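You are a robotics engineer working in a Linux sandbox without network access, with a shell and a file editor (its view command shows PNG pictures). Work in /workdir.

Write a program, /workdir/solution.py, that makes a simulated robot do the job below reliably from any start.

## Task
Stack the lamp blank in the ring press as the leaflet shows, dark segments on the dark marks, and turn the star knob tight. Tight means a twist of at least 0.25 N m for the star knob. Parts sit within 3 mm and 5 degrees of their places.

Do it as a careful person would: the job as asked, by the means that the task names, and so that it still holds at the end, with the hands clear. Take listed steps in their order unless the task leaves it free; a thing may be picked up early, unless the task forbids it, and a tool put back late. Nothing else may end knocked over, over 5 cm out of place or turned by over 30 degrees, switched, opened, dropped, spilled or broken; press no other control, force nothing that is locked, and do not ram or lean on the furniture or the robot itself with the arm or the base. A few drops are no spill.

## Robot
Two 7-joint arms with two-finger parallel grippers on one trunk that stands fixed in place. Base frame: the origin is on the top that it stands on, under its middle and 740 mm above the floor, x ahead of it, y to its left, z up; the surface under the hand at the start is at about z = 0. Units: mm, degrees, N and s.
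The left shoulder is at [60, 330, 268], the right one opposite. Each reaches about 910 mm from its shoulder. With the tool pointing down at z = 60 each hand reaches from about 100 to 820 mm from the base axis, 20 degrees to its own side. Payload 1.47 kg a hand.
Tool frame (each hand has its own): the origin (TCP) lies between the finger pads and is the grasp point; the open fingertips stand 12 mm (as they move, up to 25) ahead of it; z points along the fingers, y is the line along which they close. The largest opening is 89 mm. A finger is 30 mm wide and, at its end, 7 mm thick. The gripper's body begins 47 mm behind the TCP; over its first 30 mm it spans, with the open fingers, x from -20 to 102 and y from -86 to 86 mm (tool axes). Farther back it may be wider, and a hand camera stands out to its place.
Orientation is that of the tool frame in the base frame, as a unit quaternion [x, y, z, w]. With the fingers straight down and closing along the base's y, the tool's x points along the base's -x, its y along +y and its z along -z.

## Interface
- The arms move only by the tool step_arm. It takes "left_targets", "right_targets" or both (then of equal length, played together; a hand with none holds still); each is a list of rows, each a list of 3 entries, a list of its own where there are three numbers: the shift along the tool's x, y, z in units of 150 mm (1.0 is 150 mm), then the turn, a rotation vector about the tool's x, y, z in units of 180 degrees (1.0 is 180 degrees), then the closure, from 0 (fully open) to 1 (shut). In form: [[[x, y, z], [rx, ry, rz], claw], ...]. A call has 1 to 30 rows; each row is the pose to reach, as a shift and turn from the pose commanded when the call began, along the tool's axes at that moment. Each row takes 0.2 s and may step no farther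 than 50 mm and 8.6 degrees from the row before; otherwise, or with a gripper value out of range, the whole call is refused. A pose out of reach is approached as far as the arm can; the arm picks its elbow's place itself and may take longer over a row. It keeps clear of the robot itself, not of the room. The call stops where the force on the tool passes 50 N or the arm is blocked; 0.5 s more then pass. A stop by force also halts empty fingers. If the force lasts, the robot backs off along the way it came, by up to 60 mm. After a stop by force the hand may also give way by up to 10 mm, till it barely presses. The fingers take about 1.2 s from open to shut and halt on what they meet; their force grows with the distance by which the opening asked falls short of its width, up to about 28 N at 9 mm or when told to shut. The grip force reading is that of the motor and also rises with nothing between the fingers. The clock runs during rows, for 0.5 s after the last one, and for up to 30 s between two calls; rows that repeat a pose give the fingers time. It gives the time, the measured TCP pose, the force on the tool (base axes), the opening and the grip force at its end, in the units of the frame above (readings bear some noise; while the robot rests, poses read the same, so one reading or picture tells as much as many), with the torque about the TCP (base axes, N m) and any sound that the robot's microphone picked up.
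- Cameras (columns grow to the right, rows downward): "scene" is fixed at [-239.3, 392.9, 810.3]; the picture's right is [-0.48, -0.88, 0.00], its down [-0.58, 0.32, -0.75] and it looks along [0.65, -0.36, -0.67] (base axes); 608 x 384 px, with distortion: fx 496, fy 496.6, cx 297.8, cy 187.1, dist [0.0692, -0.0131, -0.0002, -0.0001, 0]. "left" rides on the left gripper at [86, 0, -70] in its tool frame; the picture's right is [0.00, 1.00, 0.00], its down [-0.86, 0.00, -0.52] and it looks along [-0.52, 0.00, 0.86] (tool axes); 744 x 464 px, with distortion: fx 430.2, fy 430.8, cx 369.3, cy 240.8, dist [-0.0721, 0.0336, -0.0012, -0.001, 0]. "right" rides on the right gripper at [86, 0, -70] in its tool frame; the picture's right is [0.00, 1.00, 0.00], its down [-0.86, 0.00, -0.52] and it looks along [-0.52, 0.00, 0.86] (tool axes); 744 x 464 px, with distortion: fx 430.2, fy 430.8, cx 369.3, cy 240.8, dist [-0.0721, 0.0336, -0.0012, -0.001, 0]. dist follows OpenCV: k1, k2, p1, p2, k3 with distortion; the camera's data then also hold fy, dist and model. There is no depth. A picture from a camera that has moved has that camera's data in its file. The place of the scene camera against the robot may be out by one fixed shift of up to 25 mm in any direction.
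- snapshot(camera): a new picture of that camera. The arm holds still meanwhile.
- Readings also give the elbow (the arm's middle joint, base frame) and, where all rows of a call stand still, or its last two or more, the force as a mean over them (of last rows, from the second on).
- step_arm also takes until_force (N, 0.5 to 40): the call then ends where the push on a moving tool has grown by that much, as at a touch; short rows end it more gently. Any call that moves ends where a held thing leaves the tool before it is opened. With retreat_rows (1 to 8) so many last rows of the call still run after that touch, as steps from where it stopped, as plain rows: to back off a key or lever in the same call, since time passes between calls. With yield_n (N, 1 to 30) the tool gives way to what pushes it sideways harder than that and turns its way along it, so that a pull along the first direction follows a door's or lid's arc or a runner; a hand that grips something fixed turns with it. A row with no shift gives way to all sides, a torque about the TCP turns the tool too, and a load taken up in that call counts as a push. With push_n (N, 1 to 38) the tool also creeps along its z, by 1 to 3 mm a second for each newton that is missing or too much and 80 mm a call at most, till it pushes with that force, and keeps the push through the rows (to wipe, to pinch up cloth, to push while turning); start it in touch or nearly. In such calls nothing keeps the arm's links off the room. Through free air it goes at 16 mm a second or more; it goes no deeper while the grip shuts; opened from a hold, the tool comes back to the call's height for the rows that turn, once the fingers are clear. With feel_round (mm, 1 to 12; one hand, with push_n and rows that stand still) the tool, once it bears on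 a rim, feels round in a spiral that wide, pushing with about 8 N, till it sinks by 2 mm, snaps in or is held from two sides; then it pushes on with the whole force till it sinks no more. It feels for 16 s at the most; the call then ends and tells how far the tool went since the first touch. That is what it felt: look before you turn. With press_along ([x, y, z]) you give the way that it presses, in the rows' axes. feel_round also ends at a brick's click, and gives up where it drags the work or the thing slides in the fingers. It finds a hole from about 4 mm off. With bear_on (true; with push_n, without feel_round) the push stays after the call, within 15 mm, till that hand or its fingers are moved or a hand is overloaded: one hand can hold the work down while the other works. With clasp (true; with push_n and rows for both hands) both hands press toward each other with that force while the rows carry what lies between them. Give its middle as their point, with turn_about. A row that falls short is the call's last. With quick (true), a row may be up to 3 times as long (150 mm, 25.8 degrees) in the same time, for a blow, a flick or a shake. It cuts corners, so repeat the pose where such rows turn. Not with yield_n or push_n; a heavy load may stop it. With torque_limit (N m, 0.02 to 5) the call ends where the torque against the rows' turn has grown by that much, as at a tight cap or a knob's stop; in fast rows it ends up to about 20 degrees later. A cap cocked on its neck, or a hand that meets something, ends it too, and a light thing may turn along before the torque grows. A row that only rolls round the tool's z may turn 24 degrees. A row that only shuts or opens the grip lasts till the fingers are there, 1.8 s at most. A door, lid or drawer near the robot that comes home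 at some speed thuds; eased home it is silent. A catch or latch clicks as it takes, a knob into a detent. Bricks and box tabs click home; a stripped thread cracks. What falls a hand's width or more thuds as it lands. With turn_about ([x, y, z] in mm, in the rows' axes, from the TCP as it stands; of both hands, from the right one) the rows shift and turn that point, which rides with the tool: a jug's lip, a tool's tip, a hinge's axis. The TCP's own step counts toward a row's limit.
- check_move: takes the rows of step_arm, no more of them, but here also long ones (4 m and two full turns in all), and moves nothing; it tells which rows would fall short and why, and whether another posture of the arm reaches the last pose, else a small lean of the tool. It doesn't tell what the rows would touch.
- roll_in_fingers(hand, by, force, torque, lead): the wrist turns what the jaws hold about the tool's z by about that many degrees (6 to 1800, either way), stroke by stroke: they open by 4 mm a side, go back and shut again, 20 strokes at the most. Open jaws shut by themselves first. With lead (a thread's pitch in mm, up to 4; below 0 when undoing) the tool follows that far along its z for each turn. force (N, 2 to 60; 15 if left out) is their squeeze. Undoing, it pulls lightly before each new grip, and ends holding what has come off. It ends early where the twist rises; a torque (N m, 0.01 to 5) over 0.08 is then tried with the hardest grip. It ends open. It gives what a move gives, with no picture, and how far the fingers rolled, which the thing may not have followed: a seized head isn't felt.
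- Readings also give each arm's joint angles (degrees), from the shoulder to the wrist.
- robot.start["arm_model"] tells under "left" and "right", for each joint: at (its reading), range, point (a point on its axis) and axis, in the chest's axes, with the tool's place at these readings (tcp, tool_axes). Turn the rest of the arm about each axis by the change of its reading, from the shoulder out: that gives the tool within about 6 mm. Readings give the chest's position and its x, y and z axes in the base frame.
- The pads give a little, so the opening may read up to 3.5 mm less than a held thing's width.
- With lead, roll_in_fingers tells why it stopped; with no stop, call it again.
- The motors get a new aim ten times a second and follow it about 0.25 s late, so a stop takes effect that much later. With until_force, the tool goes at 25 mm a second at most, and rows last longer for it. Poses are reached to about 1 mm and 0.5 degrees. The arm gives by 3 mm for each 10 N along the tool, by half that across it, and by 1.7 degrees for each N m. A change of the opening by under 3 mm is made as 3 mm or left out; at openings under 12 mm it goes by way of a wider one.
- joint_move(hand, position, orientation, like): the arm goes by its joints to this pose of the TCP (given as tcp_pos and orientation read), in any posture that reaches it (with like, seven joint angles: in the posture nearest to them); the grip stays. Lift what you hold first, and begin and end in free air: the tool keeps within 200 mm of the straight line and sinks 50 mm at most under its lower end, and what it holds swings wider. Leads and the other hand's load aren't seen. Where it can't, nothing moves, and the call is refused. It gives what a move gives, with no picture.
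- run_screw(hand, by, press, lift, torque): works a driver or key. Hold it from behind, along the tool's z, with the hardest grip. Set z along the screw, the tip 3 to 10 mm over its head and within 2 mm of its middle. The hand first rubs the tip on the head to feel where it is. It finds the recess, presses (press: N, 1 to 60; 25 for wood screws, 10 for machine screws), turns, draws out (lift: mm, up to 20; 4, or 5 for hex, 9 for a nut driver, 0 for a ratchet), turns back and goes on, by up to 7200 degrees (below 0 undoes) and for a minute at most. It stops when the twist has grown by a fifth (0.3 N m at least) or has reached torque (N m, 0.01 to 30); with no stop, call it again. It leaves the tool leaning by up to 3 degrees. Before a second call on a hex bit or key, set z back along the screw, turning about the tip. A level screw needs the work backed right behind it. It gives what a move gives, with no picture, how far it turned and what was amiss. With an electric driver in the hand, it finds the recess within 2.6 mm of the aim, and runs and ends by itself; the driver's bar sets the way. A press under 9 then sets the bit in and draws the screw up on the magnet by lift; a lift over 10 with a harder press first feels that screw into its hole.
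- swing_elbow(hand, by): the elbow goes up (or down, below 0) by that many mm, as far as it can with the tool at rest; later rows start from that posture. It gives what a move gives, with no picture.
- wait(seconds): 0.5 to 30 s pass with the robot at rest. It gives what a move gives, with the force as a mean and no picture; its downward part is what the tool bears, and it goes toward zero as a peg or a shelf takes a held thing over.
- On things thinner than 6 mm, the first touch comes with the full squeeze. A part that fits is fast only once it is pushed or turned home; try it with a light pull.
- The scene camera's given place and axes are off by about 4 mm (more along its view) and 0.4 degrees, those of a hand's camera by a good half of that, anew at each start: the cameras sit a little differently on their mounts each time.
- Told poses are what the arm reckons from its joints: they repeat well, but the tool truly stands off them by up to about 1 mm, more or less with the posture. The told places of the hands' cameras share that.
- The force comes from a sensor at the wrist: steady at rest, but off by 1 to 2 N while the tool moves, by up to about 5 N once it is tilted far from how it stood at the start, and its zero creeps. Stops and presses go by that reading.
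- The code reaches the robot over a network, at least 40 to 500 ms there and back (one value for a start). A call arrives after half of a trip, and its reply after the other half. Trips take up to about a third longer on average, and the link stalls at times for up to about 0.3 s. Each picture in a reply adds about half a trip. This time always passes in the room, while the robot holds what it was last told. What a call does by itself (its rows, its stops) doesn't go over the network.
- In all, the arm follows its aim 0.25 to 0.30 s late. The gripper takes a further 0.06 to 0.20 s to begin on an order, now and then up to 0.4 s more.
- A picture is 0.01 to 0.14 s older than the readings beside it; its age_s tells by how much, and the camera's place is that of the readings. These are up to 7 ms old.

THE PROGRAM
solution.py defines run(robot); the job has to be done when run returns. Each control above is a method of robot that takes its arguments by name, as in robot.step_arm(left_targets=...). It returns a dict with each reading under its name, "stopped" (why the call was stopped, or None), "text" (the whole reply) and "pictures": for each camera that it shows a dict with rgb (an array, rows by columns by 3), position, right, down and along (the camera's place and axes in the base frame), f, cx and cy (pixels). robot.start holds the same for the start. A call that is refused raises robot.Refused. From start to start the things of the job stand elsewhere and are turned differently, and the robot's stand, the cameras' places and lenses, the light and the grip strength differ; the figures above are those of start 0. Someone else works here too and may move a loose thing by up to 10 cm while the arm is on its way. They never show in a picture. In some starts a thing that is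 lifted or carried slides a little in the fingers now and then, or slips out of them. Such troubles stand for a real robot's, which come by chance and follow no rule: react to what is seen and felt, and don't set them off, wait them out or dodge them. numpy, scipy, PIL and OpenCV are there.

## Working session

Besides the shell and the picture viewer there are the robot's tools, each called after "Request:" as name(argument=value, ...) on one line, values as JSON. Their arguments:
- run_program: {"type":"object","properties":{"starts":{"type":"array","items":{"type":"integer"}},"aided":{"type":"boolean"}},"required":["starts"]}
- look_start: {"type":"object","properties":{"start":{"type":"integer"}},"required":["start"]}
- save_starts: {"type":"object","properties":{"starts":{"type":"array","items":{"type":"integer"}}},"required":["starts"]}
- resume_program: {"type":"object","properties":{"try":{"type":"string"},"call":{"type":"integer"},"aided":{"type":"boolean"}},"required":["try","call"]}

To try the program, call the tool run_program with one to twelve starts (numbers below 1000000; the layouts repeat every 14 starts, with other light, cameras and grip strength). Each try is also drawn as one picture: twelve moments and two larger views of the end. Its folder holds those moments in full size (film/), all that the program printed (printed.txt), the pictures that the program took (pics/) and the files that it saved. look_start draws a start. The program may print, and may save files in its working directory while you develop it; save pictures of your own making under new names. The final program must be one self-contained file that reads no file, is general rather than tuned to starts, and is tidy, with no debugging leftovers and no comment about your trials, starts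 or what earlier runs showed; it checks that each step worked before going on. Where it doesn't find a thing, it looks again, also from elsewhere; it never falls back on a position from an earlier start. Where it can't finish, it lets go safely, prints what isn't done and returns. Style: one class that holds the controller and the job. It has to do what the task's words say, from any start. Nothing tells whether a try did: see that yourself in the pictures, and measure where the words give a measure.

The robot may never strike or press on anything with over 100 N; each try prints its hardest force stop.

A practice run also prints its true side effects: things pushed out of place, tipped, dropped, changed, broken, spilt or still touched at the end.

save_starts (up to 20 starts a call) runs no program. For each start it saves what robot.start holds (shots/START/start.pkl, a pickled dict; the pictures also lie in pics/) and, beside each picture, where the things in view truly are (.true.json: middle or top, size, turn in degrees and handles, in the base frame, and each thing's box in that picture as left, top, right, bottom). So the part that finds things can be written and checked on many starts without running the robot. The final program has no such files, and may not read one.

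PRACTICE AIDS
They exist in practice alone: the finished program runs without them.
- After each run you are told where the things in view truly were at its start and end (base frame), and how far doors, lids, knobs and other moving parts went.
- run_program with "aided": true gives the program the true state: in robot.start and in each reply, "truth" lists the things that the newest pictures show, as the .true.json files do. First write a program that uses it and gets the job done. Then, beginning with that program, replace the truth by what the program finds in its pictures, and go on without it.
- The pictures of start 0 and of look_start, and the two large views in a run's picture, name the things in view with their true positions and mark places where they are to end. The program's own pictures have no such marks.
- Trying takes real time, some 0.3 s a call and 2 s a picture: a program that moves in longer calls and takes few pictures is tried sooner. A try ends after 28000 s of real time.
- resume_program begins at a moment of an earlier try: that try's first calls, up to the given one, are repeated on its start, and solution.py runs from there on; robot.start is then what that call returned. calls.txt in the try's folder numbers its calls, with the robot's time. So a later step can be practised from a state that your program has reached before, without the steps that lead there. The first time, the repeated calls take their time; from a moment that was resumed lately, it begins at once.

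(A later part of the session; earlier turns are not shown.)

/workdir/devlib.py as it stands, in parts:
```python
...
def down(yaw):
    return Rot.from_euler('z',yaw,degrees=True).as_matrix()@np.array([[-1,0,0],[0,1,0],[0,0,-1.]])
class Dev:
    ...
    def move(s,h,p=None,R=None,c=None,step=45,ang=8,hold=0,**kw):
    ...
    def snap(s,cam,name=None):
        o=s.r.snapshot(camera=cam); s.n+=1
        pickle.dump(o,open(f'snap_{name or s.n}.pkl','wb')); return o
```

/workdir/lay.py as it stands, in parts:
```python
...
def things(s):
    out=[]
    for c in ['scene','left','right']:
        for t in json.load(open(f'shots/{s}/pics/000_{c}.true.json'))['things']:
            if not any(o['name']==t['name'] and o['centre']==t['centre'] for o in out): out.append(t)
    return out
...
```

```bash
cd /workdir/runs/004_start0; ls . pics; cut -c1-330 printed.txt | head -90; cat calls.txt | cut -c1-200| head -30
```

```text
.:
calls.txt
film
film.png
pics
printed.txt
snap_1.pkl
snap_2.pkl
snap_3.pkl
snap_4.pkl
snap_5.pkl
snap_6.pkl
snap_7.pkl
snap_8.pkl
snap_9.pkl
solution.py

pics:
000_left.json
000_left.png
000_right.json
000_right.png
000_scene.json
000_scene.png
004_right.json
004_right.png
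006_right.json
006_right.png
008_right.json
008_right.png
012_left.json
012_left.png
015_left.json
015_left.png
017_left.json
017_left.png
020_left.json
020_left.png
022_left.json
022_left.png
026_left.json
026_left.png
/workdir/runs/004_start0 ['Refused', 'start']
left t 2.5 to [350. 400. 400.] err [-0.4 -0.4  0.4] [-0.11  0.11  0.  ] F [0.1, 0.1, -0.1] T [-0.02, 0.02, 0.0] op 88.9 0.1 J [62.7, -53.5, -38.3, 115.1, -31.5, 108.7, -153.5] None []
t: 2.5
left_tcp_pos: [349.6, 399.6, 400.4]
left_orientation: [0.0, 1.0, -0.001, -0.001]
left_wrist_force: [0.1, 0.1, -0.1]
left_wrist_torque: [-0.02, 0.02, 0.0]
left_opening: 88.9
left_grip_force: 0.1
left_joint angles: [62.7, -53.5, -38.3, 115.1, -31.5, 108.7, -153.5]
left_elbow: [-7.9, 532.1, 474.9]
right_tcp_pos: [373.3, -118.1, 422.5]
right_orientation: [0.0, 1.0, -0.002, 0.0]
right_wrist_force: [-0.1, 0.0, -0.1]
right_wrist_torque: [0.01, -0.02, 0.0]
right_opening: 88.9
right_grip_force: 0.1
right_joint angles: [55.3, -17.3, -16.6, 101.6, -5.0, 95.1, -141.0]
right_elbow: [49.9, -371.0, 563.1]
left joints allow a turn about the tool's z of: [70.0, -360.0]
chest position: [-0.2, -0.1, 268.0]
chest axes: [[1.0, 0.0, 0.0], [0.0, 1.0, 0.0], [0.0, 0.0, 1.0]]
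dict_keys(['stopped', 'text', 't', 'left_tcp_pos', 'left_orientation', 'left_wrist_force', 'left_wrist_torque', 'left_opening', 'left_grip_force', 'left_joint angles', 'left_elbow', 'right_tcp_pos', 'right_orientation', 'right_wrist_force', 'right_wrist_torque', 'right_opening', 'right_grip_force', 'right_joint angles', 'right_e
[ 1.91597470e-16 -8.62878292e-01 -5.15209717e-01]
right t 5.6 to [420.  -28.8 358.6] err [0.6 0.1 0.3] [-0.07 -0.08  0.02] F [0.2, 0.3, 0.0] T [-0.07, -0.02, 0.0] op 0.0 22.0 J [53.9, 17.2, -4.8, 74.2, -17.7, 109.7, -43.9] None []
right t 7.8 to [ 520.  -158.8  278.6] err [-0.2 -0.2  0.2] [-0.25  0.14  0.22] F [0.1, 0.0, -0.1] T [-0.05, -0.03, 0.0] op 0.0 22.0 J [41.3, 13.6, -10.6, 93.4, -21.5, 88.5, -56.2] None []
right t 10.1 to [ 330.  -158.8  278.6] err [-1.  -0.   0.5] [-0.15 -0.12  0.2 ] F [0.2, 0.3, -0.1] T [-0.08, -0.02, 0.0] op 0.0 22.2 J [52.8, -15.2, -5.1, 124.5, -19.9, 92.3, -39.0] None []
taken
right t 12.2 to [ 300. -150.  400.] err [ 19.7  -4.6 -81.7] [-14.7  -14.82 -58.81] F [0.2, 0.2, -0.1] T [-0.05, 0.01, -0.01] op 88.9 0.1 J [56.7, -25.2, -7.5, 126.1, -19.5, 90.7, -68.6] stopped in row 6 (right hand): the arm was blocked (forearm on something outside); the commanded pose is now the measured one []
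t: 12.2
left_tcp_pos: [350.5, 399.1, 400.2]
left_orientation: [0.0, 1.0, -0.002, -0.001]
left_wrist_force: [0.1, 0.0, 0.2]
left_wrist_torque: [0.01, 0.01, 0.0]
left_opening: 88.9
left_grip_force: 0.0
left_joint angles: [62.8, -53.4, -38.4, 115.0, -31.5, 108.5, -153.5]
left_elbow: [-7.1, 532.1, 476.0]
right_tcp_pos: [319.7, -154.6, 318.3]
right_orientation: [0.488, 0.855, -0.122, 0.123]
right_wrist_force: [0.2, 0.2, -0.1]
right_wrist_torque: [-0.05, 0.01, -0.01]
right_opening: 88.9
right_grip_force: 0.1
right_joint angles: [56.7, -25.2, -7.5, 126.1, -19.5, 90.7, -68.6]
right_elbow: [23.1, -398.9, 555.0]
right joints allow a turn about the tool's z of: [300.0, -170.0]
the right forearm leant on something, up to 31 N
chest position: [-0.2, -0.1, 268.0]
chest axes: [[1.0, 0.0, 0.0001], [0.0, 1.0, -0.0002], [-0.0001, 0.0002, 1.0]]
stops so far: 1
stopped in row 6 (right hand): the arm was blocked (forearm on something outside); the commanded pose is now the measured one
[ 0.10782834  0.         -0.99918619]
left t 16.0 to [518.4  60.  200.2] err [-0.9 -0.3  0.9] [-0.22 -0.04  0.05] F [-0.7, -0.9, -0.2] T [0.12, -0.09, -0.06] op 88.9 0.0 J [168.8, -46.8, -120.8, 74.5, -21.6, 97.2, -134.4] None []
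left t 18.7 to [470.  60. 200.] err [ 0.1 -1.5  1.3] [-0.11  0.   -0.11] F [0.1, 0.5, -0.2] T [-0.08, 0.02, 0.0] op 88.9 0.0 J [144.0, -19.0, -104.3, 114.1, -20.7, 62.6, -131.3] None []
left t 22.0 to [470. 160. 120.] err [ -0.2 -21.7  16.8] [-0.33 -0.   18.39] F [0.0, 0.1, -0.3] T [-0.01, 0.01, 0.0] op 88.9 0.0 J [135.2, -97.4, -68.8, 121.6, -85.1, 111.6, -175.3] None []
left t 25.5 to [429. 258. 120.] err [-29.5 -39.2  16.5] [-0.23  0.   18.19] F [-0.1, -0.4, 0.2] T [0.07, -0.03, 0.0] op 88.9 0.1 J [112.8, -94.6, -68.4, 140.2, -76.1, 107.0, -87.6] None []
left t 27.0 to [429. 258.  60.] err [-28.8 -39.7  16.2] [-0.12  0.12 17.95] F [0.1, 0.5, -0.2] T [-0.07, 0.01, -0.01] op 88.9 0.0 J [109.6, -96.3, -78.7, 143.5, -84.6, 101.7, -89.0] None []
left t 29.9 to [429. 258. 220.] err [-28.5 -38.4  16.3] [-0.23  0.   17.95] F [-0.4, 0.0, -0.1] T [0.0, -0.05, -0.01] op 88.9 0.1 J [117.2, -85.3, -55.8, 130.2, -62.7, 111.8, -87.7] None []
left t 32.3 to [707.  82. 100.] err [12.3 57.8 16. ] [ 0.    0.23 18.06] F [0.2, 0.3, 0.1] T [-0.04, 0.01, -0.01] op 88.9 0.1 J [166.1, -83.2, -84.1, 53.7, -87.8, 98.9, -121.6] None []
{'stopped': None, 'text': 'left hand would fall short: row 1 (row 1: joint 1 at its end (1 is at the shoulder); short by 197.0 mm and 0.0 degrees; no clear posture reaches the last pose from here)', 'left hand would fall short': 'row 1 (row 1: joint 1 at its end (1 is at the shoulder); short by 197.0 mm and 0.0 degrees; no clear
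{'stopped': None, 'text': 'every row is in reach', 'every row is in reach': '', 'truth': [{'name': 'dark segment', 'centre': [429.0, 258.0, 13.0], 'size': [62.0, 30.0, 26.0], 'yaw': -126.0, 'tilt': 0, 'foot_top_z': [0.0, 26.0]}, {'name': 'pale segment', 'centre': [274.0, 136.0, 13.0], 'size': [62.0, 30.0, 26.0], 'yaw': 121.0, 't
{'stopped': None, 'text': 'left hand would fall short: row 1, 2 (row 1: joint 7 at its end (1 is at the shoulder); short by 0.0 mm and 107.0 degrees; another posture of the arm reaches the last pose)', 'left hand would fall short': 'row 1, 2 (row 1: joint 7 at its end (1 is at the shoulder); short by 0.0 mm and 107.0 degrees; an
1 2.5 s step_arm
2 5.6 s step_arm
3 5.9 s snapshot
4 7.8 s step_arm
5 8.1 s snapshot
6 10.1 s step_arm
7 10.3 s snapshot
8 12.2 s step_arm
9 16.0 s step_arm
10 16.2 s snapshot
11 18.7 s step_arm
12 19.0 s snapshot
13 22.0 s step_arm
14 22.2 s snapshot
15 25.5 s step_arm
16 25.7 s snapshot
17 27.0 s step_arm
18 27.4 s snapshot
19 29.9 s step_arm
20 32.3 s step_arm
21 32.5 s snapshot
22 32.9 s check_move
23 33.1 s check_move
24 33.4 s check_move
```

```bash
cd /workdir/runs/004_start0; python3 -c "
import cv2,numpy as np
ims=[cv2.resize(cv2.imread(f'pics/{n}_right.png')[::-1,::-1],None,fx=1.5,fy=1.5,interpolation=cv2.INTER_CUBIC) for n in ['004','006','008']]
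cv2.imwrite('/workdir/pics/a.png',np.vstack(ims))
ims=[cv2.imread(f'pics/{n}_left.png') for n in ['012','015','017','020','022','026']]
cv2.imwrite('/workdir/pics/b.png',np.vstack([np.hstack(ims[i:i+2]) for i in (0,2,4)]))
"
```

```text
(no output)
```

View /workdir/pics/a.png

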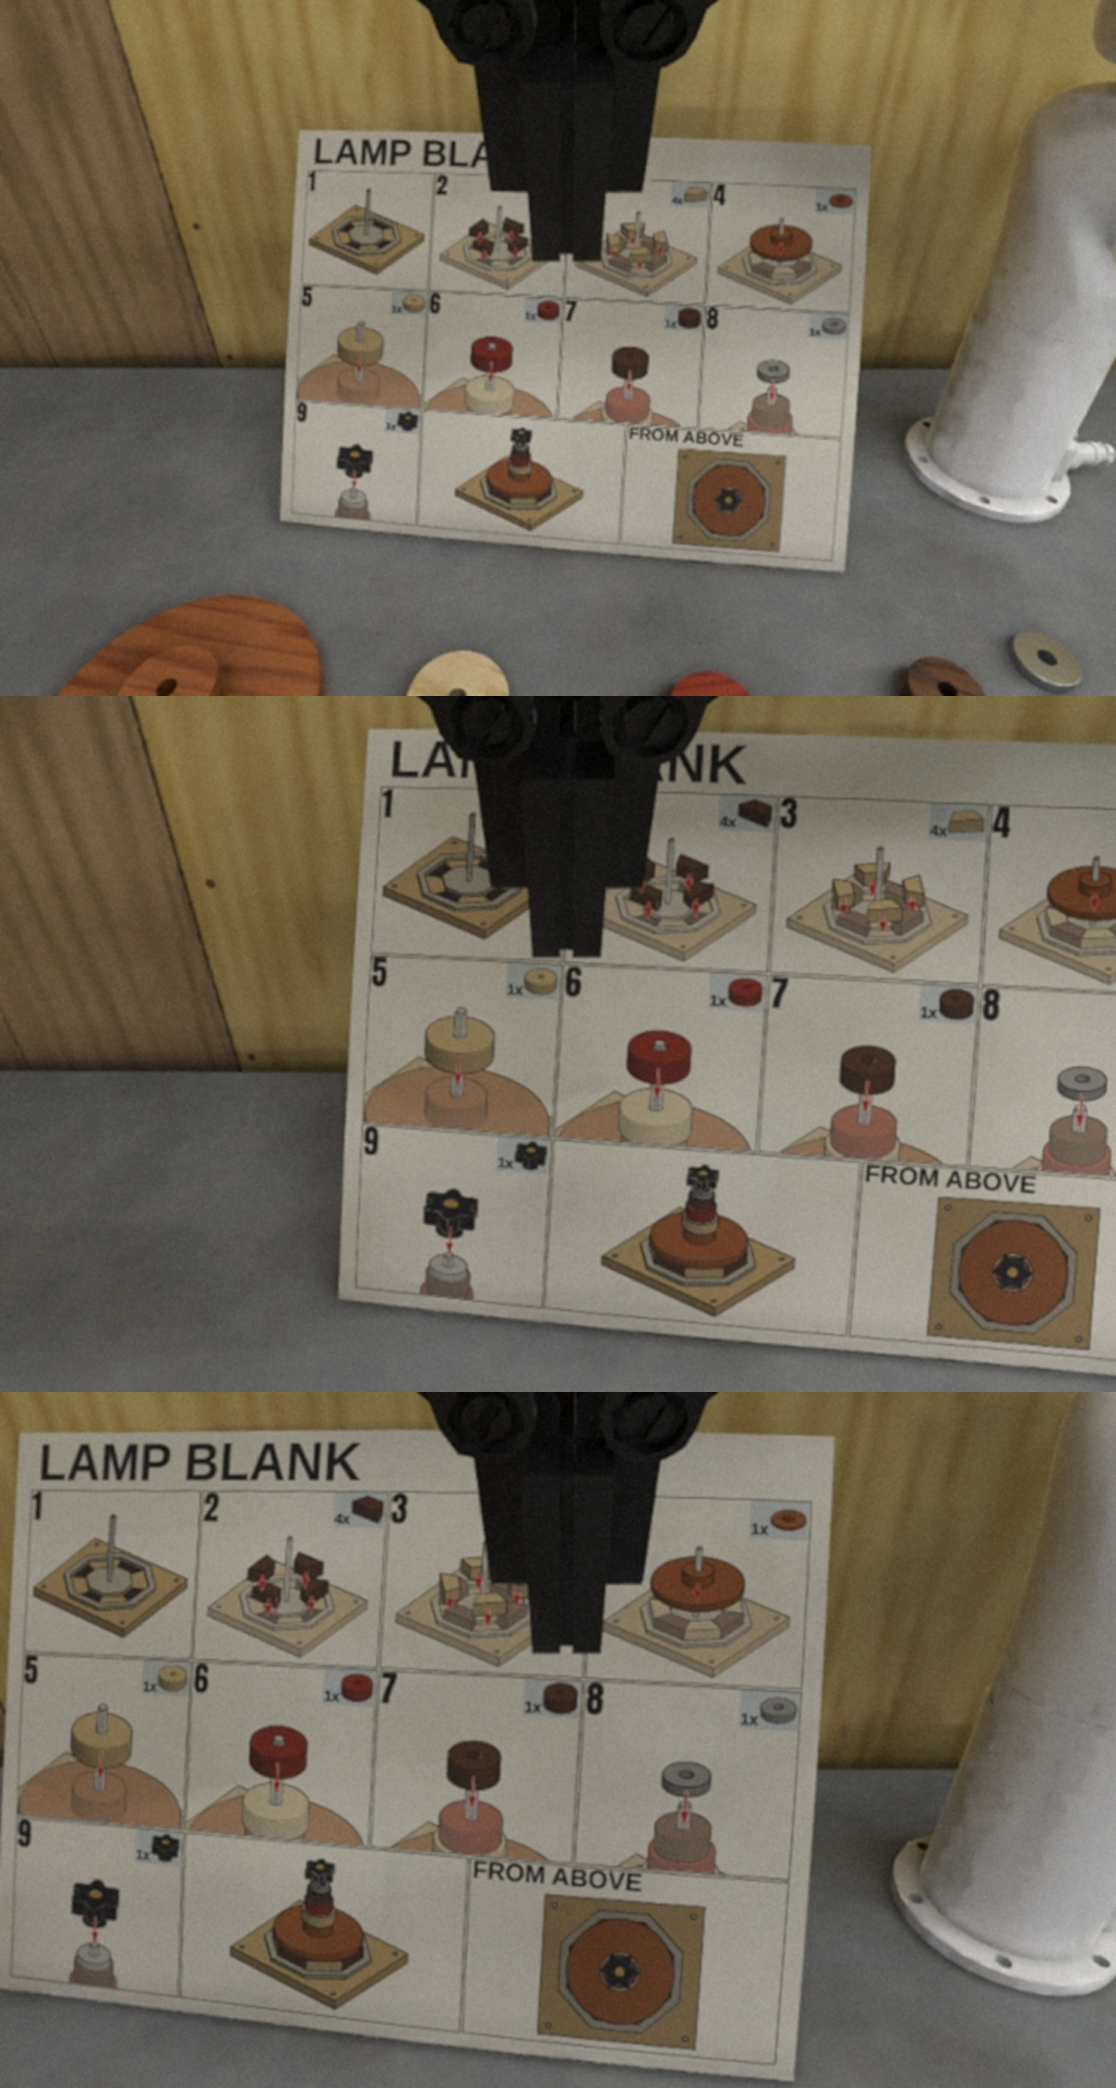

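View /workdir/pics/b.png

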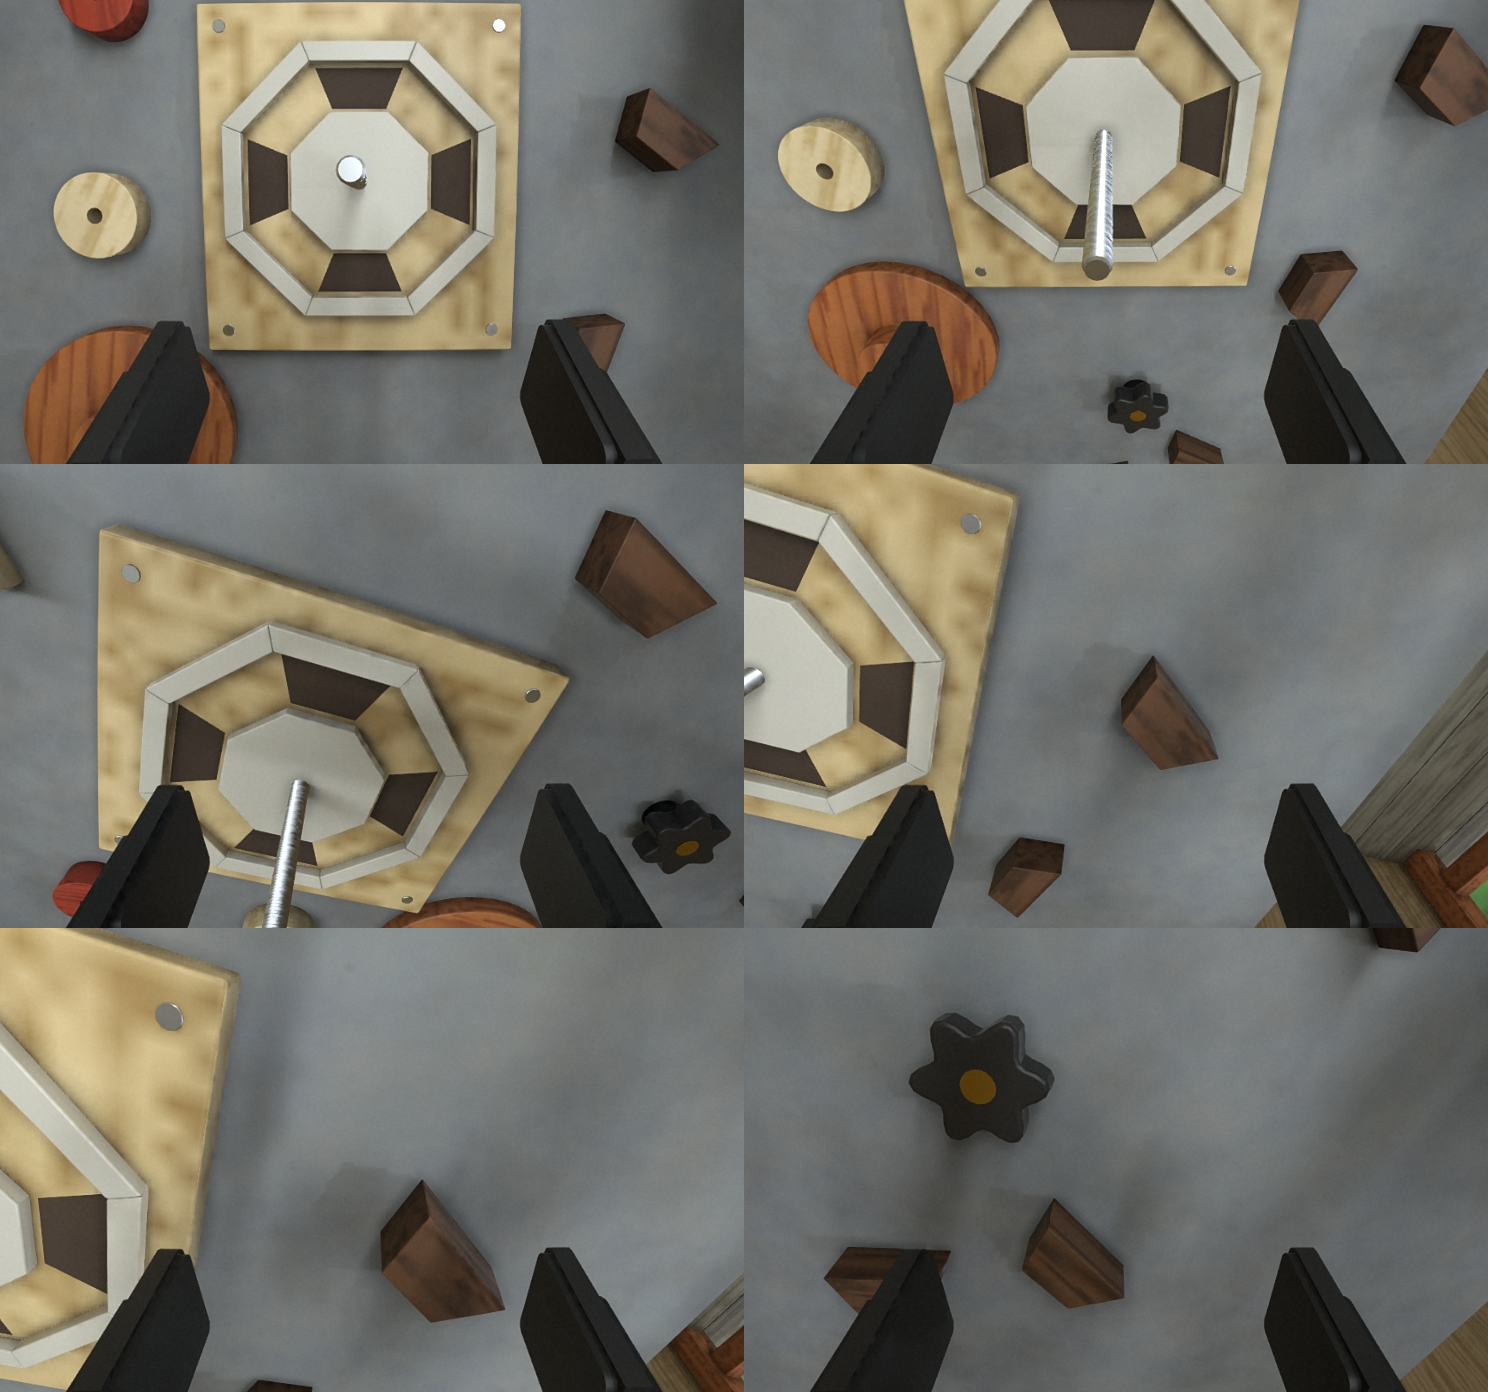

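View /workdir/runs/004_start0/film.png

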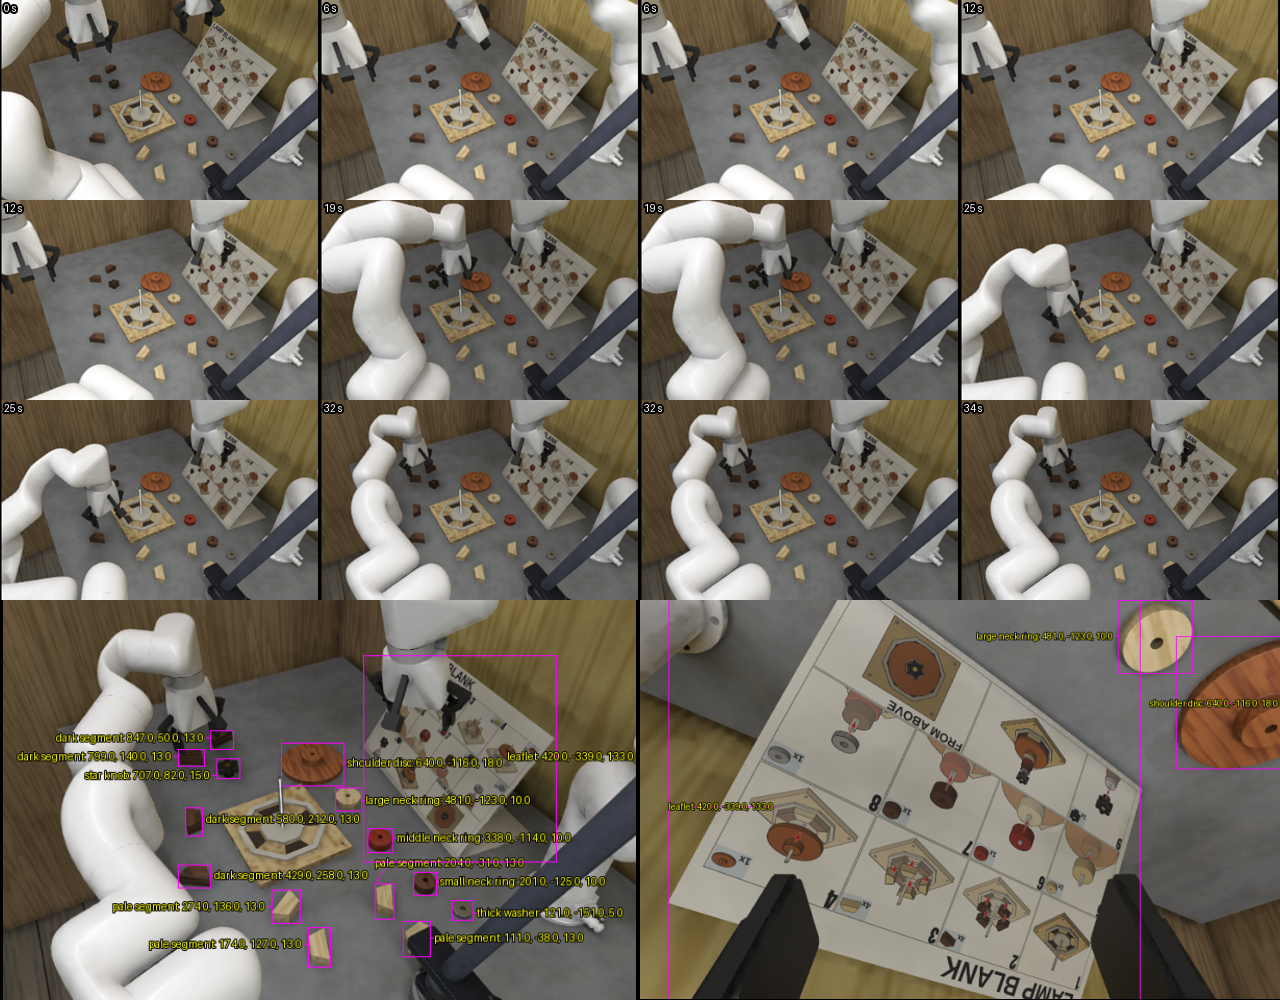

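```bash
cd /workdir; cat > truth.py <<'E'
from lay import things
import os,numpy as np
def layout(k):
    out=[]
    for s in sorted(map(int,[x for x in os.listdir('/workdir/shots')])):
        if s%14!=k: continue
        for t in things(s):
            if not any(o['name']==t['name'] and np.linalg.norm(np.subtract(o['centre'],t['centre']))<8 for o in out): out.append(t)
    return out
if __name__=='__main__':
  for k in range(14):
    T=layout(k); print(k,len(T),end=': ')
    for t in T:
        if t['name']=='leaflet': continue
        x,y,z=t['centre']; dl=np.hypot(x-60,y-330); dr=np.hypot(x-60,y+330)
        if min(dl,dr)>690 or min(dl,dr)<230 or np.hypot(x,y)<170 or x<60: print(f"{t['name'][:5]}({x:.0f},{y:.0f}) L{dl:.0f} R{dr:.0f}",end='; ')
    print()
E
python3 truth.py
```

```text
0 15: dark (799,140) L763 R876; dark (847,50) L835 R874; pale (111,-38) L372 R296; thick(121,-151) L485 R189; star (707,82) L693 R767; 
1 14: dark (213,-369) L716 R158; pale (40,-450) L780 R122; dark (31,140) L192 R471; dark (75,220) L111 R550; pale (16,-622) L953 R295; middl(142,-457) L791 R151; star (217,257) L173 R608; 
2 15: dark (200,302) L143 R647; pale (92,-38) L369 R294; pale (-97,-255) L606 R174; pale (-187,-45) L449 R377; large(55,-137) L467 R193; small(83,178) L154 R509; 
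3 15: dark (840,77) L820 R880; pale (33,121) L211 R452; pale (-105,172) L228 R528; dark (807,263) L750 R954; large(120,61) L276 R396; 
4 15: pale (150,244) L124 R581; dark (795,225) L742 R921; pale (184,168) L204 R513; dark (906,132) L869 R964; large(121,-180) L514 R162; small(103,154) L181 R486; star (834,7) L839 R844; 
5 15: dark (848,115) L817 R905; pale (192,296) L136 R640; pale (77,132) L199 R462; dark (820,-9) L832 R825; large(156,-142) L482 R211; star (717,92) L699 R781; 
6 15: dark (224,387) L174 R736; pale (169,-217) L558 R157; star (55,510) L180 R840; 
7 15: dark (190,-182) L528 R197; dark (29,-227) L558 R108; pale (783,-83) L833 R764; small(784,66) L771 R825; star (135,1) L337 R339; 
8 14: dark (124,513) L194 R845; dark (-72,485) L204 R826; pale (112,-46) L380 R289; large(75,-159) L489 R172; small(188,-278) L621 R138; 
9 15: dark (852,283) L793 R1002; dark (727,63) L718 R774; pale (86,140) L192 R471; shoul(705,-81) L765 R691; thick(177,156) L210 R500; star (898,86) L873 R936; 
10 15: dark (866,65) L848 R898; pale (132,197) L151 R532; dark (874,164) L831 R952; thick(92,66) L266 R397; 
11 15: pale (168,293) L114 R632; dark (766,123) L736 R839; dark (921,197) L871 R1009; pale (121,23) L313 R358; star (805,-109) L865 R777; 
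12 15: dark (158,-143) L483 R211; dark (75,-100) L430 R230; pale (802,-96) L856 R778; large(681,28) L691 R717; star (249,-227) L588 R215; 
13 15: dark (796,255) L740 R940; dark (787,158) L747 R876; pale (90,-124) L455 R208; pale (248,281) L194 R639; star (807,66) L792 R845; 
```

```bash
cd /workdir
cat > cam.py <<'E'
import numpy as np,cv2,json,pickle
class Cam:
    def __init__(s,d):
        s.rgb=d.get('rgb'); s.p=np.array(d['position'],float)
        R=np.array([d['right'],d['down'],d['along']],float).T; u,_,vt=np.linalg.svd(R); s.R=u@vt
        s.K=np.array([[d['f'],0,d['cx']],[0,d['fy'],d['cy']],[0,0,1]]); s.d=np.array(d['dist'],float)
    def proj(s,P):
        q=(np.asarray(P,float)-s.p)@s.R; x=q[...,0]/q[...,2]; y=q[...,1]/q[...,2]; r=x*x+y*y; k1,k2,p1,p2,k3=s.d
        g=1+k1*r+k2*r*r
        uv=np.stack([(x*g+2*p1*x*y+p2*(r+2*x*x))*s.K[0,0]+s.K[0,2],(y*g+p1*(r+2*y*y)+2*p2*x*y)*s.K[1,1]+s.K[1,2]],-1)
        uv[(q[...,2]<1)|(r>1.6)]=-1e4
        return uv
    def ray(s,uv):
        n=cv2.undistortPoints(np.asarray(uv,float).reshape(-1,1,2),s.K,s.d).reshape(-1,2)
        return np.c_[n,np.ones(len(n))]@s.R.T
    def plane(s,uv,z):
        r=s.ray(uv); return s.p+r*((z-s.p[2])/r[:,2:3])
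    def ortho(s,x0,x1,y0,y1,res,z=0):
        X,Y=np.meshgrid(np.arange(x1,x0,-res),np.arange(y1,y0,-res),indexing='ij')
        uv=s.proj(np.stack([X,Y,X*0+z],-1)).astype(np.float32)
        return cv2.remap(s.rgb,uv[...,0],uv[...,1],cv2.INTER_LINEAR)
def load(base):
    d=json.load(open(base+'.json')); d['rgb']=cv2.imread(base+'.png')[...,::-1].copy(); return Cam(d)
def save(n,rgb): cv2.imwrite('/workdir/pics/'+n+'.png',np.ascontiguousarray(rgb[...,::-1]))
def grid(ims,n):
    ims=list(ims)+[np.zeros_like(ims[0])]*(-len(ims)%n); return np.vstack([np.hstack(ims[i:i+n]) for i in range(0,len(ims),n)])
E
python3 -c "
from cam import *
ims=[]
for s in [0,1,2,3,4,5,6,7,8,10,12,13]:
    o=load(f'shots/{s}/pics/000_scene').ortho(-700,1500,-1200,1200,5)
    for h in ['left','right']:
        m=load(f'shots/{s}/pics/000_{h}').ortho(-700,1500,-1200,1200,5); k=(m.sum(2)>0)&(o.sum(2)==0); o[k]=m[k]
    for v in range(-1000,1500,500):
        cv2.line(o,(0,(1500-v)//5),(480,(1500-v)//5),(0,255,255) if v else (255,0,0)); cv2.line(o,((1200-v)//5,0),((1200-v)//5,440),(0,255,255) if v else (255,0,0))
    cv2.putText(o,str(s),(5,25),0,.9,(255,255,255),2); ims.append(o)
save('a',grid(ims,4))
c=load('runs/004_start0/pics/004_right'); print(c.plane([[743-20/1.5,463-367/1.5],[743-270/1.5,463-367/1.5],[743-900/1.5,463-367/1.5]],0))
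"
```

```text
[[1016.23319751 -489.52120179    0.        ]
 [ 733.84909435 -491.11299967    0.        ]
 [  52.85244128 -493.29735348    0.        ]]
```

View /workdir/pics/a.png

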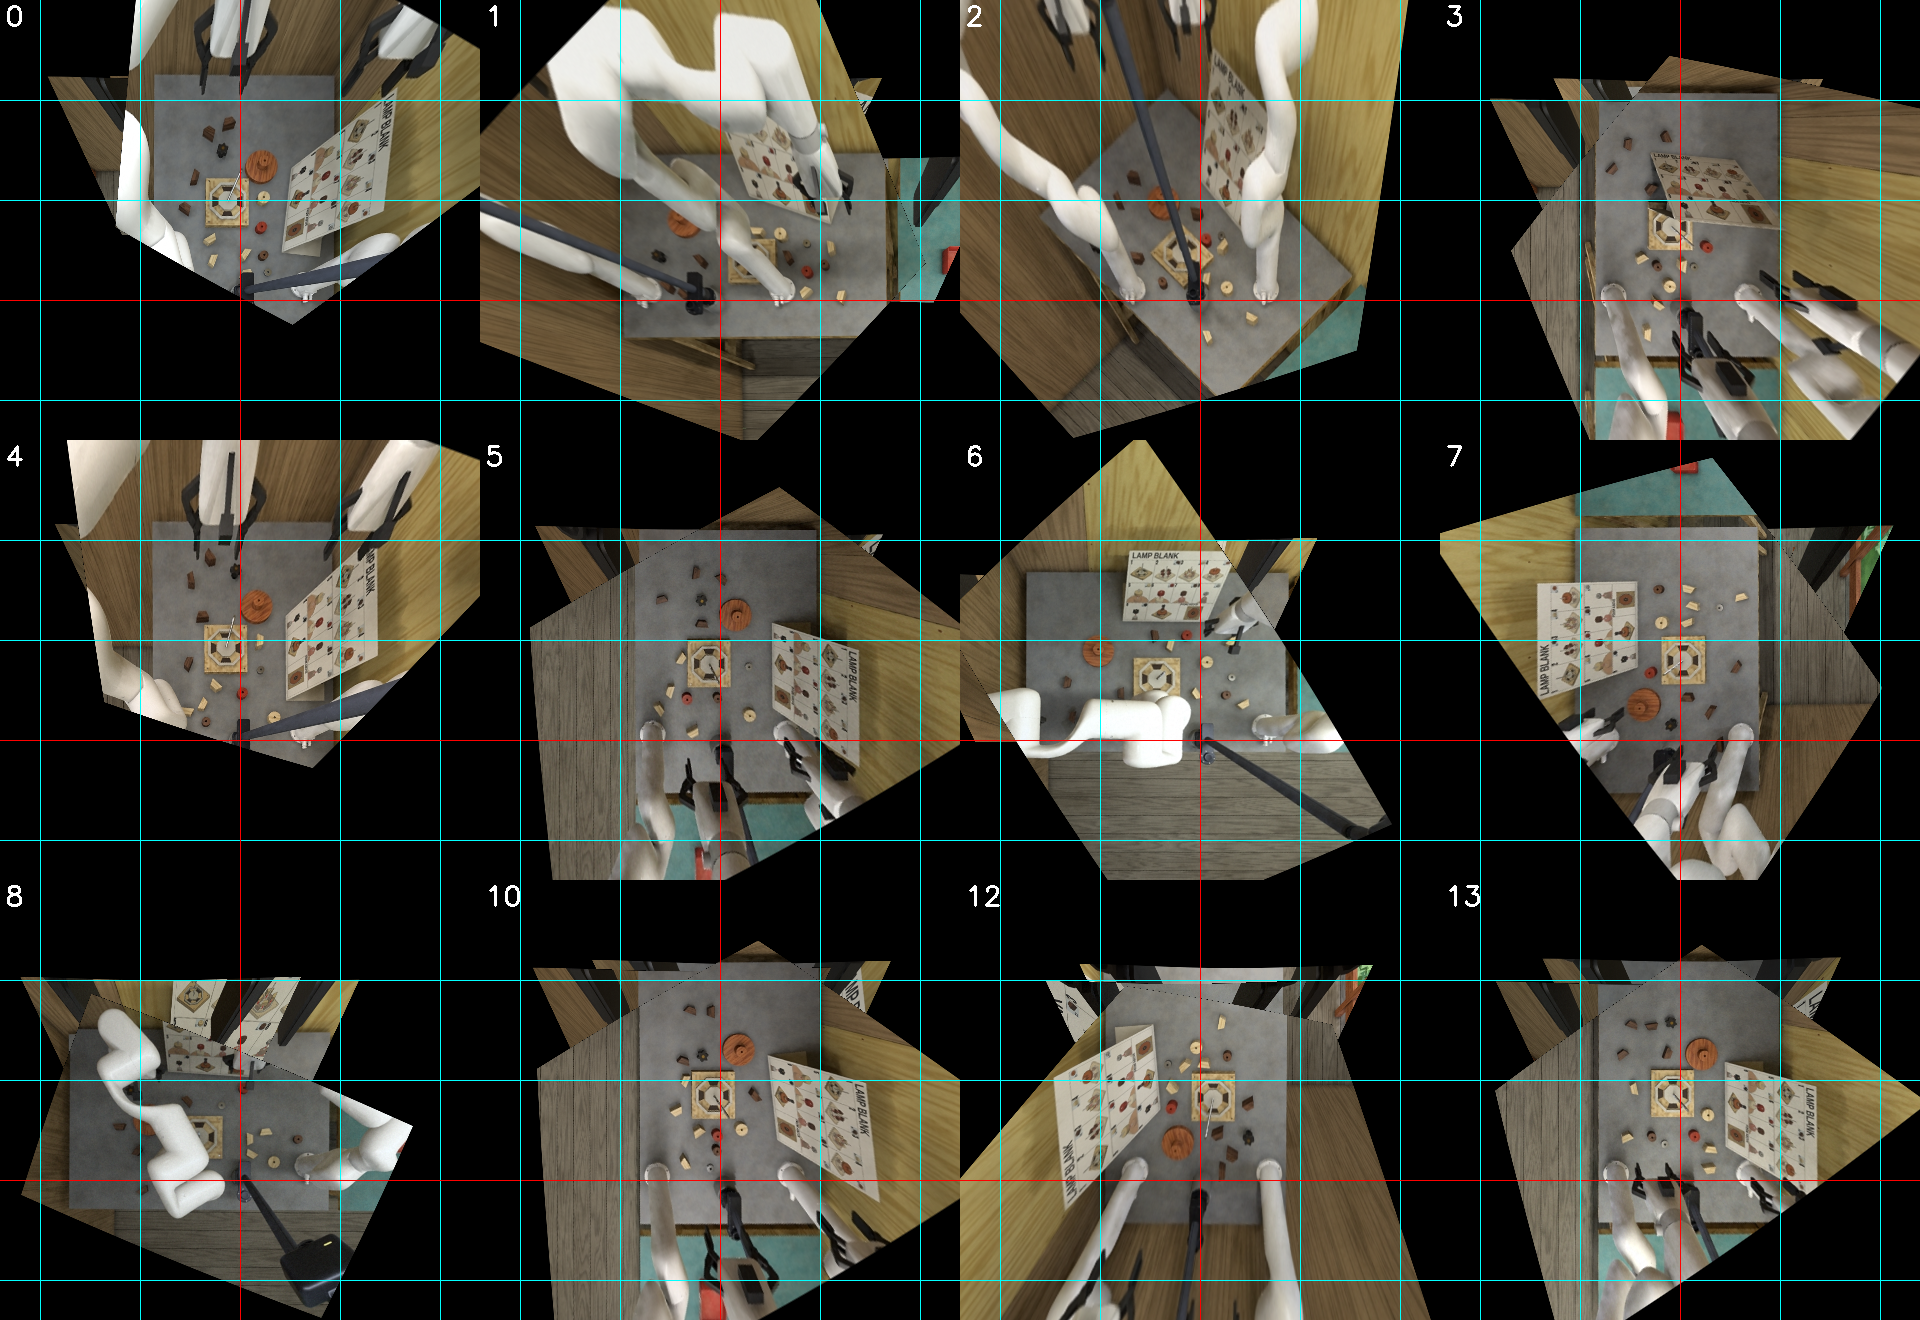

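```bash
cd /workdir; python3 -c "
import pickle,numpy as np
from scipy.spatial.transform import Rotation as Rot
np.set_printoptions(precision=2,suppress=True,linewidth=150)
for s in [0,1,6]:
  st=pickle.load(open(f'shots/{s}/start.pkl','rb'))
  for h in ['left','right']:
    m=st['arm_model'][h]; P=np.array(m['point']+[m['tcp']]);A=np.array(m['axis']+m['tool_axes']);
    for i in range(7):
        R=Rot.from_rotvec(-A[i]/np.linalg.norm(A[i])*np.radians(m['at'][i])).as_matrix()
        P[i+1:]=(P[i+1:]-P[i])@R.T+P[i]; A[i+1:]=A[i+1:]@R.T
    print(s,h,m['range'] if s==0 else ''); print(P.T); 
    if s==0: print(A.T)
"
```

```text
0 left [[-175.0, 175.0], [-116.0, 118.0], [-175.0, 175.0], [-3.0, 181.0], [-175.0, 175.0], [-95.0, 178.0], [-175.0, 175.0]]
[[ 60.    60.    60.02 112.52  35.01  35.01 -40.94 -40.97]
 [330.   330.   329.96 330.02 329.99 329.99 330.02 330.06]
 [  0.     0.   293.07 293.   635.52 635.52 732.53 882.33]]
[[ 0. -0.  0.  0.  0.  0.  0. -1. -0. -0.]
 [ 0.  1.  0.  1. -0.  1. -0.  0. -1.  0.]
 [-1.  0. -1.  0. -1.  0. -1. -0.  0.  1.]]
0 right [[-175.0, 175.0], [-116.0, 118.0], [-175.0, 175.0], [-3.0, 181.0], [-175.0, 175.0], [-95.0, 178.0], [-175.0, 175.0]]
[[  60.     60.     60.08  112.56   35.11   35.11  -40.91  -40.94]
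 [-330.   -330.   -330.02 -329.98 -330.01 -330.01 -330.04 -330.02]
 [   0.      0.    292.99  293.05  635.52  635.52  732.52  882.32]]
[[ 0.  0.  0. -0. -0. -0.  0. -1.  0.  0.]
 [ 0.  1.  0.  1.  0.  1.  0. -0. -1.  0.]
 [ 1.  0.  1. -0.  1. -0.  1.  0.  0.  1.]]
1 left 
[[ 60.    60.    60.   112.52  35.01  35.01 -41.   -41.02]
 [330.   330.   329.95 329.97 330.04 330.04 329.97 329.96]
 [  0.     0.   293.04 293.04 635.51 635.51 732.52 882.32]]
1 right 
[[  60.     60.     59.99  112.49   35.     35.    -41.07  -41.04]
 [-330.   -330.   -329.96 -329.96 -330.05 -330.05 -330.09 -330.06]
 [   0.      0.    293.06  293.03  635.47  635.47  732.44  882.24]]
6 left 
[[ 60.    60.    60.01 112.53  34.99  34.99 -41.08 -41.09]
 [330.   330.   330.01 330.01 330.   330.   329.95 329.99]
 [  0.     0.   292.99 293.04 635.48 635.48 732.51 882.31]]
6 right 
[[  60.     60.     59.94  112.49   34.89   34.89  -41.16  -41.2 ]
 [-330.   -330.   -330.03 -330.06 -330.   -330.   -329.99 -329.89]
 [   0.      0.    293.    293.01  635.51  635.51  732.58  882.38]]
```

```bash
cd /workdir; cat > kin.py <<'E'
import numpy as np
LIM=np.array([[-175,175],[-116,118],[-175,175],[-3,181],[-175,175],[-95,178],[-175,175]],float)
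SH={'left':np.array([60,330,268.]),'right':np.array([60,-330,268.])}
SG={'left':np.array([-1,1,-1,1,-1,1,-1.]),'right':np.ones(7)}
UP=np.array([52.5,0,293]);FO=np.array([-77.5,0,342.5]);HA=np.array([-76,0,246.8])
def rz(a):
    a=np.radians(a);c,s=np.cos(a),np.sin(a);o=np.zeros_like(c)
    return np.stack([c,-s,o,s,c,o,o,o,o+1],-1).reshape(np.shape(c)+(3,3))
def ry(a):
    a=np.radians(a);c,s=np.cos(a),np.sin(a);o=np.zeros_like(c)
    return np.stack([c,o,s,o,o+1,o,-s,o,c],-1).reshape(np.shape(c)+(3,3))
def rx(a):
    a=np.radians(a);c,s=np.cos(a),np.sin(a);o=np.zeros_like(c)
    return np.stack([o+1,o,o,o,c,-s,o,s,c],-1).reshape(np.shape(c)+(3,3))
def frames(h,q):
    t=np.asarray(q,float)*SG[h]
    R1=rz(t[...,0]);R2=R1@ry(t[...,1]);R3=R2@rz(t[...,2]);R4=R3@ry(t[...,3]);R5=R4@rz(t[...,4]);R6=R5@ry(t[...,5]);R7=R6@rz(t[...,6]+180)
    S=SH[h]+0*t[...,:3];E=S+R3@UP;W=E+R4@FO;T=W+R6@HA
    return np.stack([S,S,E,E,W,W,T],-2),np.stack([R1,R2,R3,R4,R5,R6,R7],-3)
def wrap(a): return (a+180)%360-180
def ik(h,p,R,t7=None,margin=3):
    t7=np.arange(-174,175,2.) if t7 is None else t7
    R6=R@rz(-t7-180); v=np.einsum('nij,ni->nj',R6,SH[h]-p+R6@HA)
    a,b=np.linalg.norm(UP),np.linalg.norm(FO)
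    c=((v*v).sum(1)-a*a-b*b)/(2*a*b); ok=np.abs(c)<1
    t7,R6,v,c=t7[ok],R6[ok],v[ok],c[ok]
    t4=np.degrees(np.arccos(c)+np.arctan2(UP[0],UP[2])-np.arctan2(FO[0],FO[2]))
    u=-(FO+ry(-t4)@UP); c=u[:,2]/np.hypot(v[:,0],v[:,2]); ok=np.abs(c)<1
    t7,R6,v,c,t4,u=(np.concatenate([x[ok]]*2) for x in(t7,R6,v,c,t4,u))
    t6=np.degrees(np.arccos(c)*np.repeat([1,-1],ok.sum())-np.arctan2(v[:,0],v[:,2])); t6=(t6+140)%360-140
    w=np.einsum('nij,nj->ni',ry(t6),v); t5=np.degrees(np.arctan2(0,u[:,0])-np.arctan2(w[:,1],w[:,0]))
    R3=R6@ry(-t6)@rz(-t5)@ry(-t4)
    t2=np.degrees(np.arccos(np.clip(R3[:,2,2],-1,1)));t1=np.degrees(np.arctan2(R3[:,1,2],R3[:,0,2]));t3=np.degrees(np.arctan2(R3[:,2,1],-R3[:,2,0]))
    t=np.vstack([np.c_[t1,t2,wrap(t3),t4,wrap(t5),t6,t7],np.c_[wrap(t1+180),-t2,wrap(t3+180),t4,wrap(t5),t6,t7]])*SG[h]
    return t[((t>LIM[:,0]+margin)&(t<LIM[:,1]-margin)).all(1)]
E
python3 -c "
from kin import *
import pickle,time
np.set_printoptions(precision=1,suppress=True,linewidth=150)
st=pickle.load(open('shots/8/start.pkl','rb'))
for h in SH:
    q=np.array(st[h+'_joint angles']);P,R=frames(h,q);print(q,P[-1],st[h+'_tcp_pos'],P[2],st[h+'_elbow'])
    t=time.time();Q=ik(h,P[-1],R[-1]);print(time.time()-t,len(Q),Q[np.abs(Q-q).sum(1).argmin()],np.abs(frames(h,Q)[0][:,-1]-P[-1]).max())
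"
cat >> devlib.py <<'E'
import kin
def jm(s,h,p,R,ref=None,w=np.array([1,2,1,1,1,1,.2])):
    Q=kin.ik(h,np.array(p,float),R); ref=np.array(s.last[h+'_joint angles'] if ref is None else ref)
    q=Q[(((Q-ref)*w)**2).sum(1).argmin()]
    try: o=s.r.joint_move(hand=h,position=list(map(float,p)),orientation=list(Rot.from_matrix(R).as_quat()),like=list(q))
    except s.r.Refused as e: print('REFUSED',e); return
    s.last=o; s.p[h],s.R[h]=np.array(p,float),R
    m=np.array(o[h+'_tcp_pos']); Rm=Rot.from_quat(o[h+'_orientation']).as_matrix()
    print('JM',h,'t',o['t'],'err',(m-p).round(1),Rot.from_matrix(Rm@R.T).as_rotvec(degrees=True).round(2),'q',q.round(1),'dq',(o[h+'_joint angles']-q).round(1),o['stopped'],[l for l in o['text'].split('\n') if not l.startswith(('left_','right_','chest','t:'))])
    return o
Dev.jm=jm
np.set_printoptions(suppress=True,linewidth=200)
E
cat > solution.py <<'E'
import sys; sys.path.insert(0,'/workdir')
from devlib import *
def run(robot):
    d=Dev(robot)
    d.jm('right',[300,-250,400],down(0))
    R=down(90)@kin.ry(-59)
    d.jm('right',np.array([330,-130,420])-R@[86,0,-70],R)
    d.jm('left',[330,170,350],down(90)); d.snap('right','a89')
    for op in (56,30,0):
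        d.move('left',c=1-op/89,hold=6); d.snap('right',f'a{op}')
    d.move('left',c=1-30/89,hold=6)
    d.jm('left',[330,170,350],down(0)); d.snap('right','b30')
    d.jm('left',[330,170,350],down(180)); d.snap('right','c30')
    d.jm('left',[330,170,350],down(-90)); d.snap('right','d30')
    d.jm('left',[330,170,300],down(0)@kin.rx(0),ref=[0,-20,0,120,0,90,-100]); d.snap('right','e30')
    d.move('left',[330,170,200]); d.snap('right','f30')
    d.move('left',[330,170,201]); d.move('left',[331,170,201]);d.move('left',[331,170.5,201]);d.move('left',[331,170.5,201],hold=3)
    d.move('left',[330,170,300]);
    d.move('left',[430,170,350]);
    d.move('left',[430,370,350]);
    d.move('left',[330,470,350]);
    d.move('left',[330,170,350]);
    R=down(60)@kin.ry(-70)
    d.jm('right',np.array([60,-60,600])-R@[86,0,-70]+[200,-200,0],R); d.snap('right','g')
    R=down(125)@kin.ry(-60)
    d.jm('right',np.array([500,-200,500])-R@[86,0,-70],R); d.snap('right','h')
    d.jm('left',[400,450,450],down(0)); d.snap('right','i')
    R=down(160)@kin.ry(-50)
    d.jm('right',np.array([480,-180,500])-R@[86,0,-70],R); d.snap('right','j')
    R=down(170)@kin.ry(-10)
    d.jm('right',np.array([330,-80,330])-R@[86,0,-70],R); d.snap('right','k')
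E
```

```text
[-49.3 -40.2  22.8 122.9  14.5  94.9 149.8] [340.8 391.6 379.9] [341.0, 391.3, 380.3] [-23.8 201.4 523. ] [-23.9, 201.1, 523.0]
0.0006871223449707031 258 [-48.9 -40.1  22.6 122.9  14.3  94.8 150. ] 3.979039320256561e-13
[  43.     4.1    6.    93.5   -0.4   82.4 -130.9] [389.1  45.1 341.4] [389.1, 44.8, 341.8] [ 109.7 -276.2  556.5] [109.9, -276.1, 556.9]
0.0003933906555175781 137 [  28.     4.4   21.8   93.5   -1.6   82.4 -130. ] 7.958078640513122e-13
```

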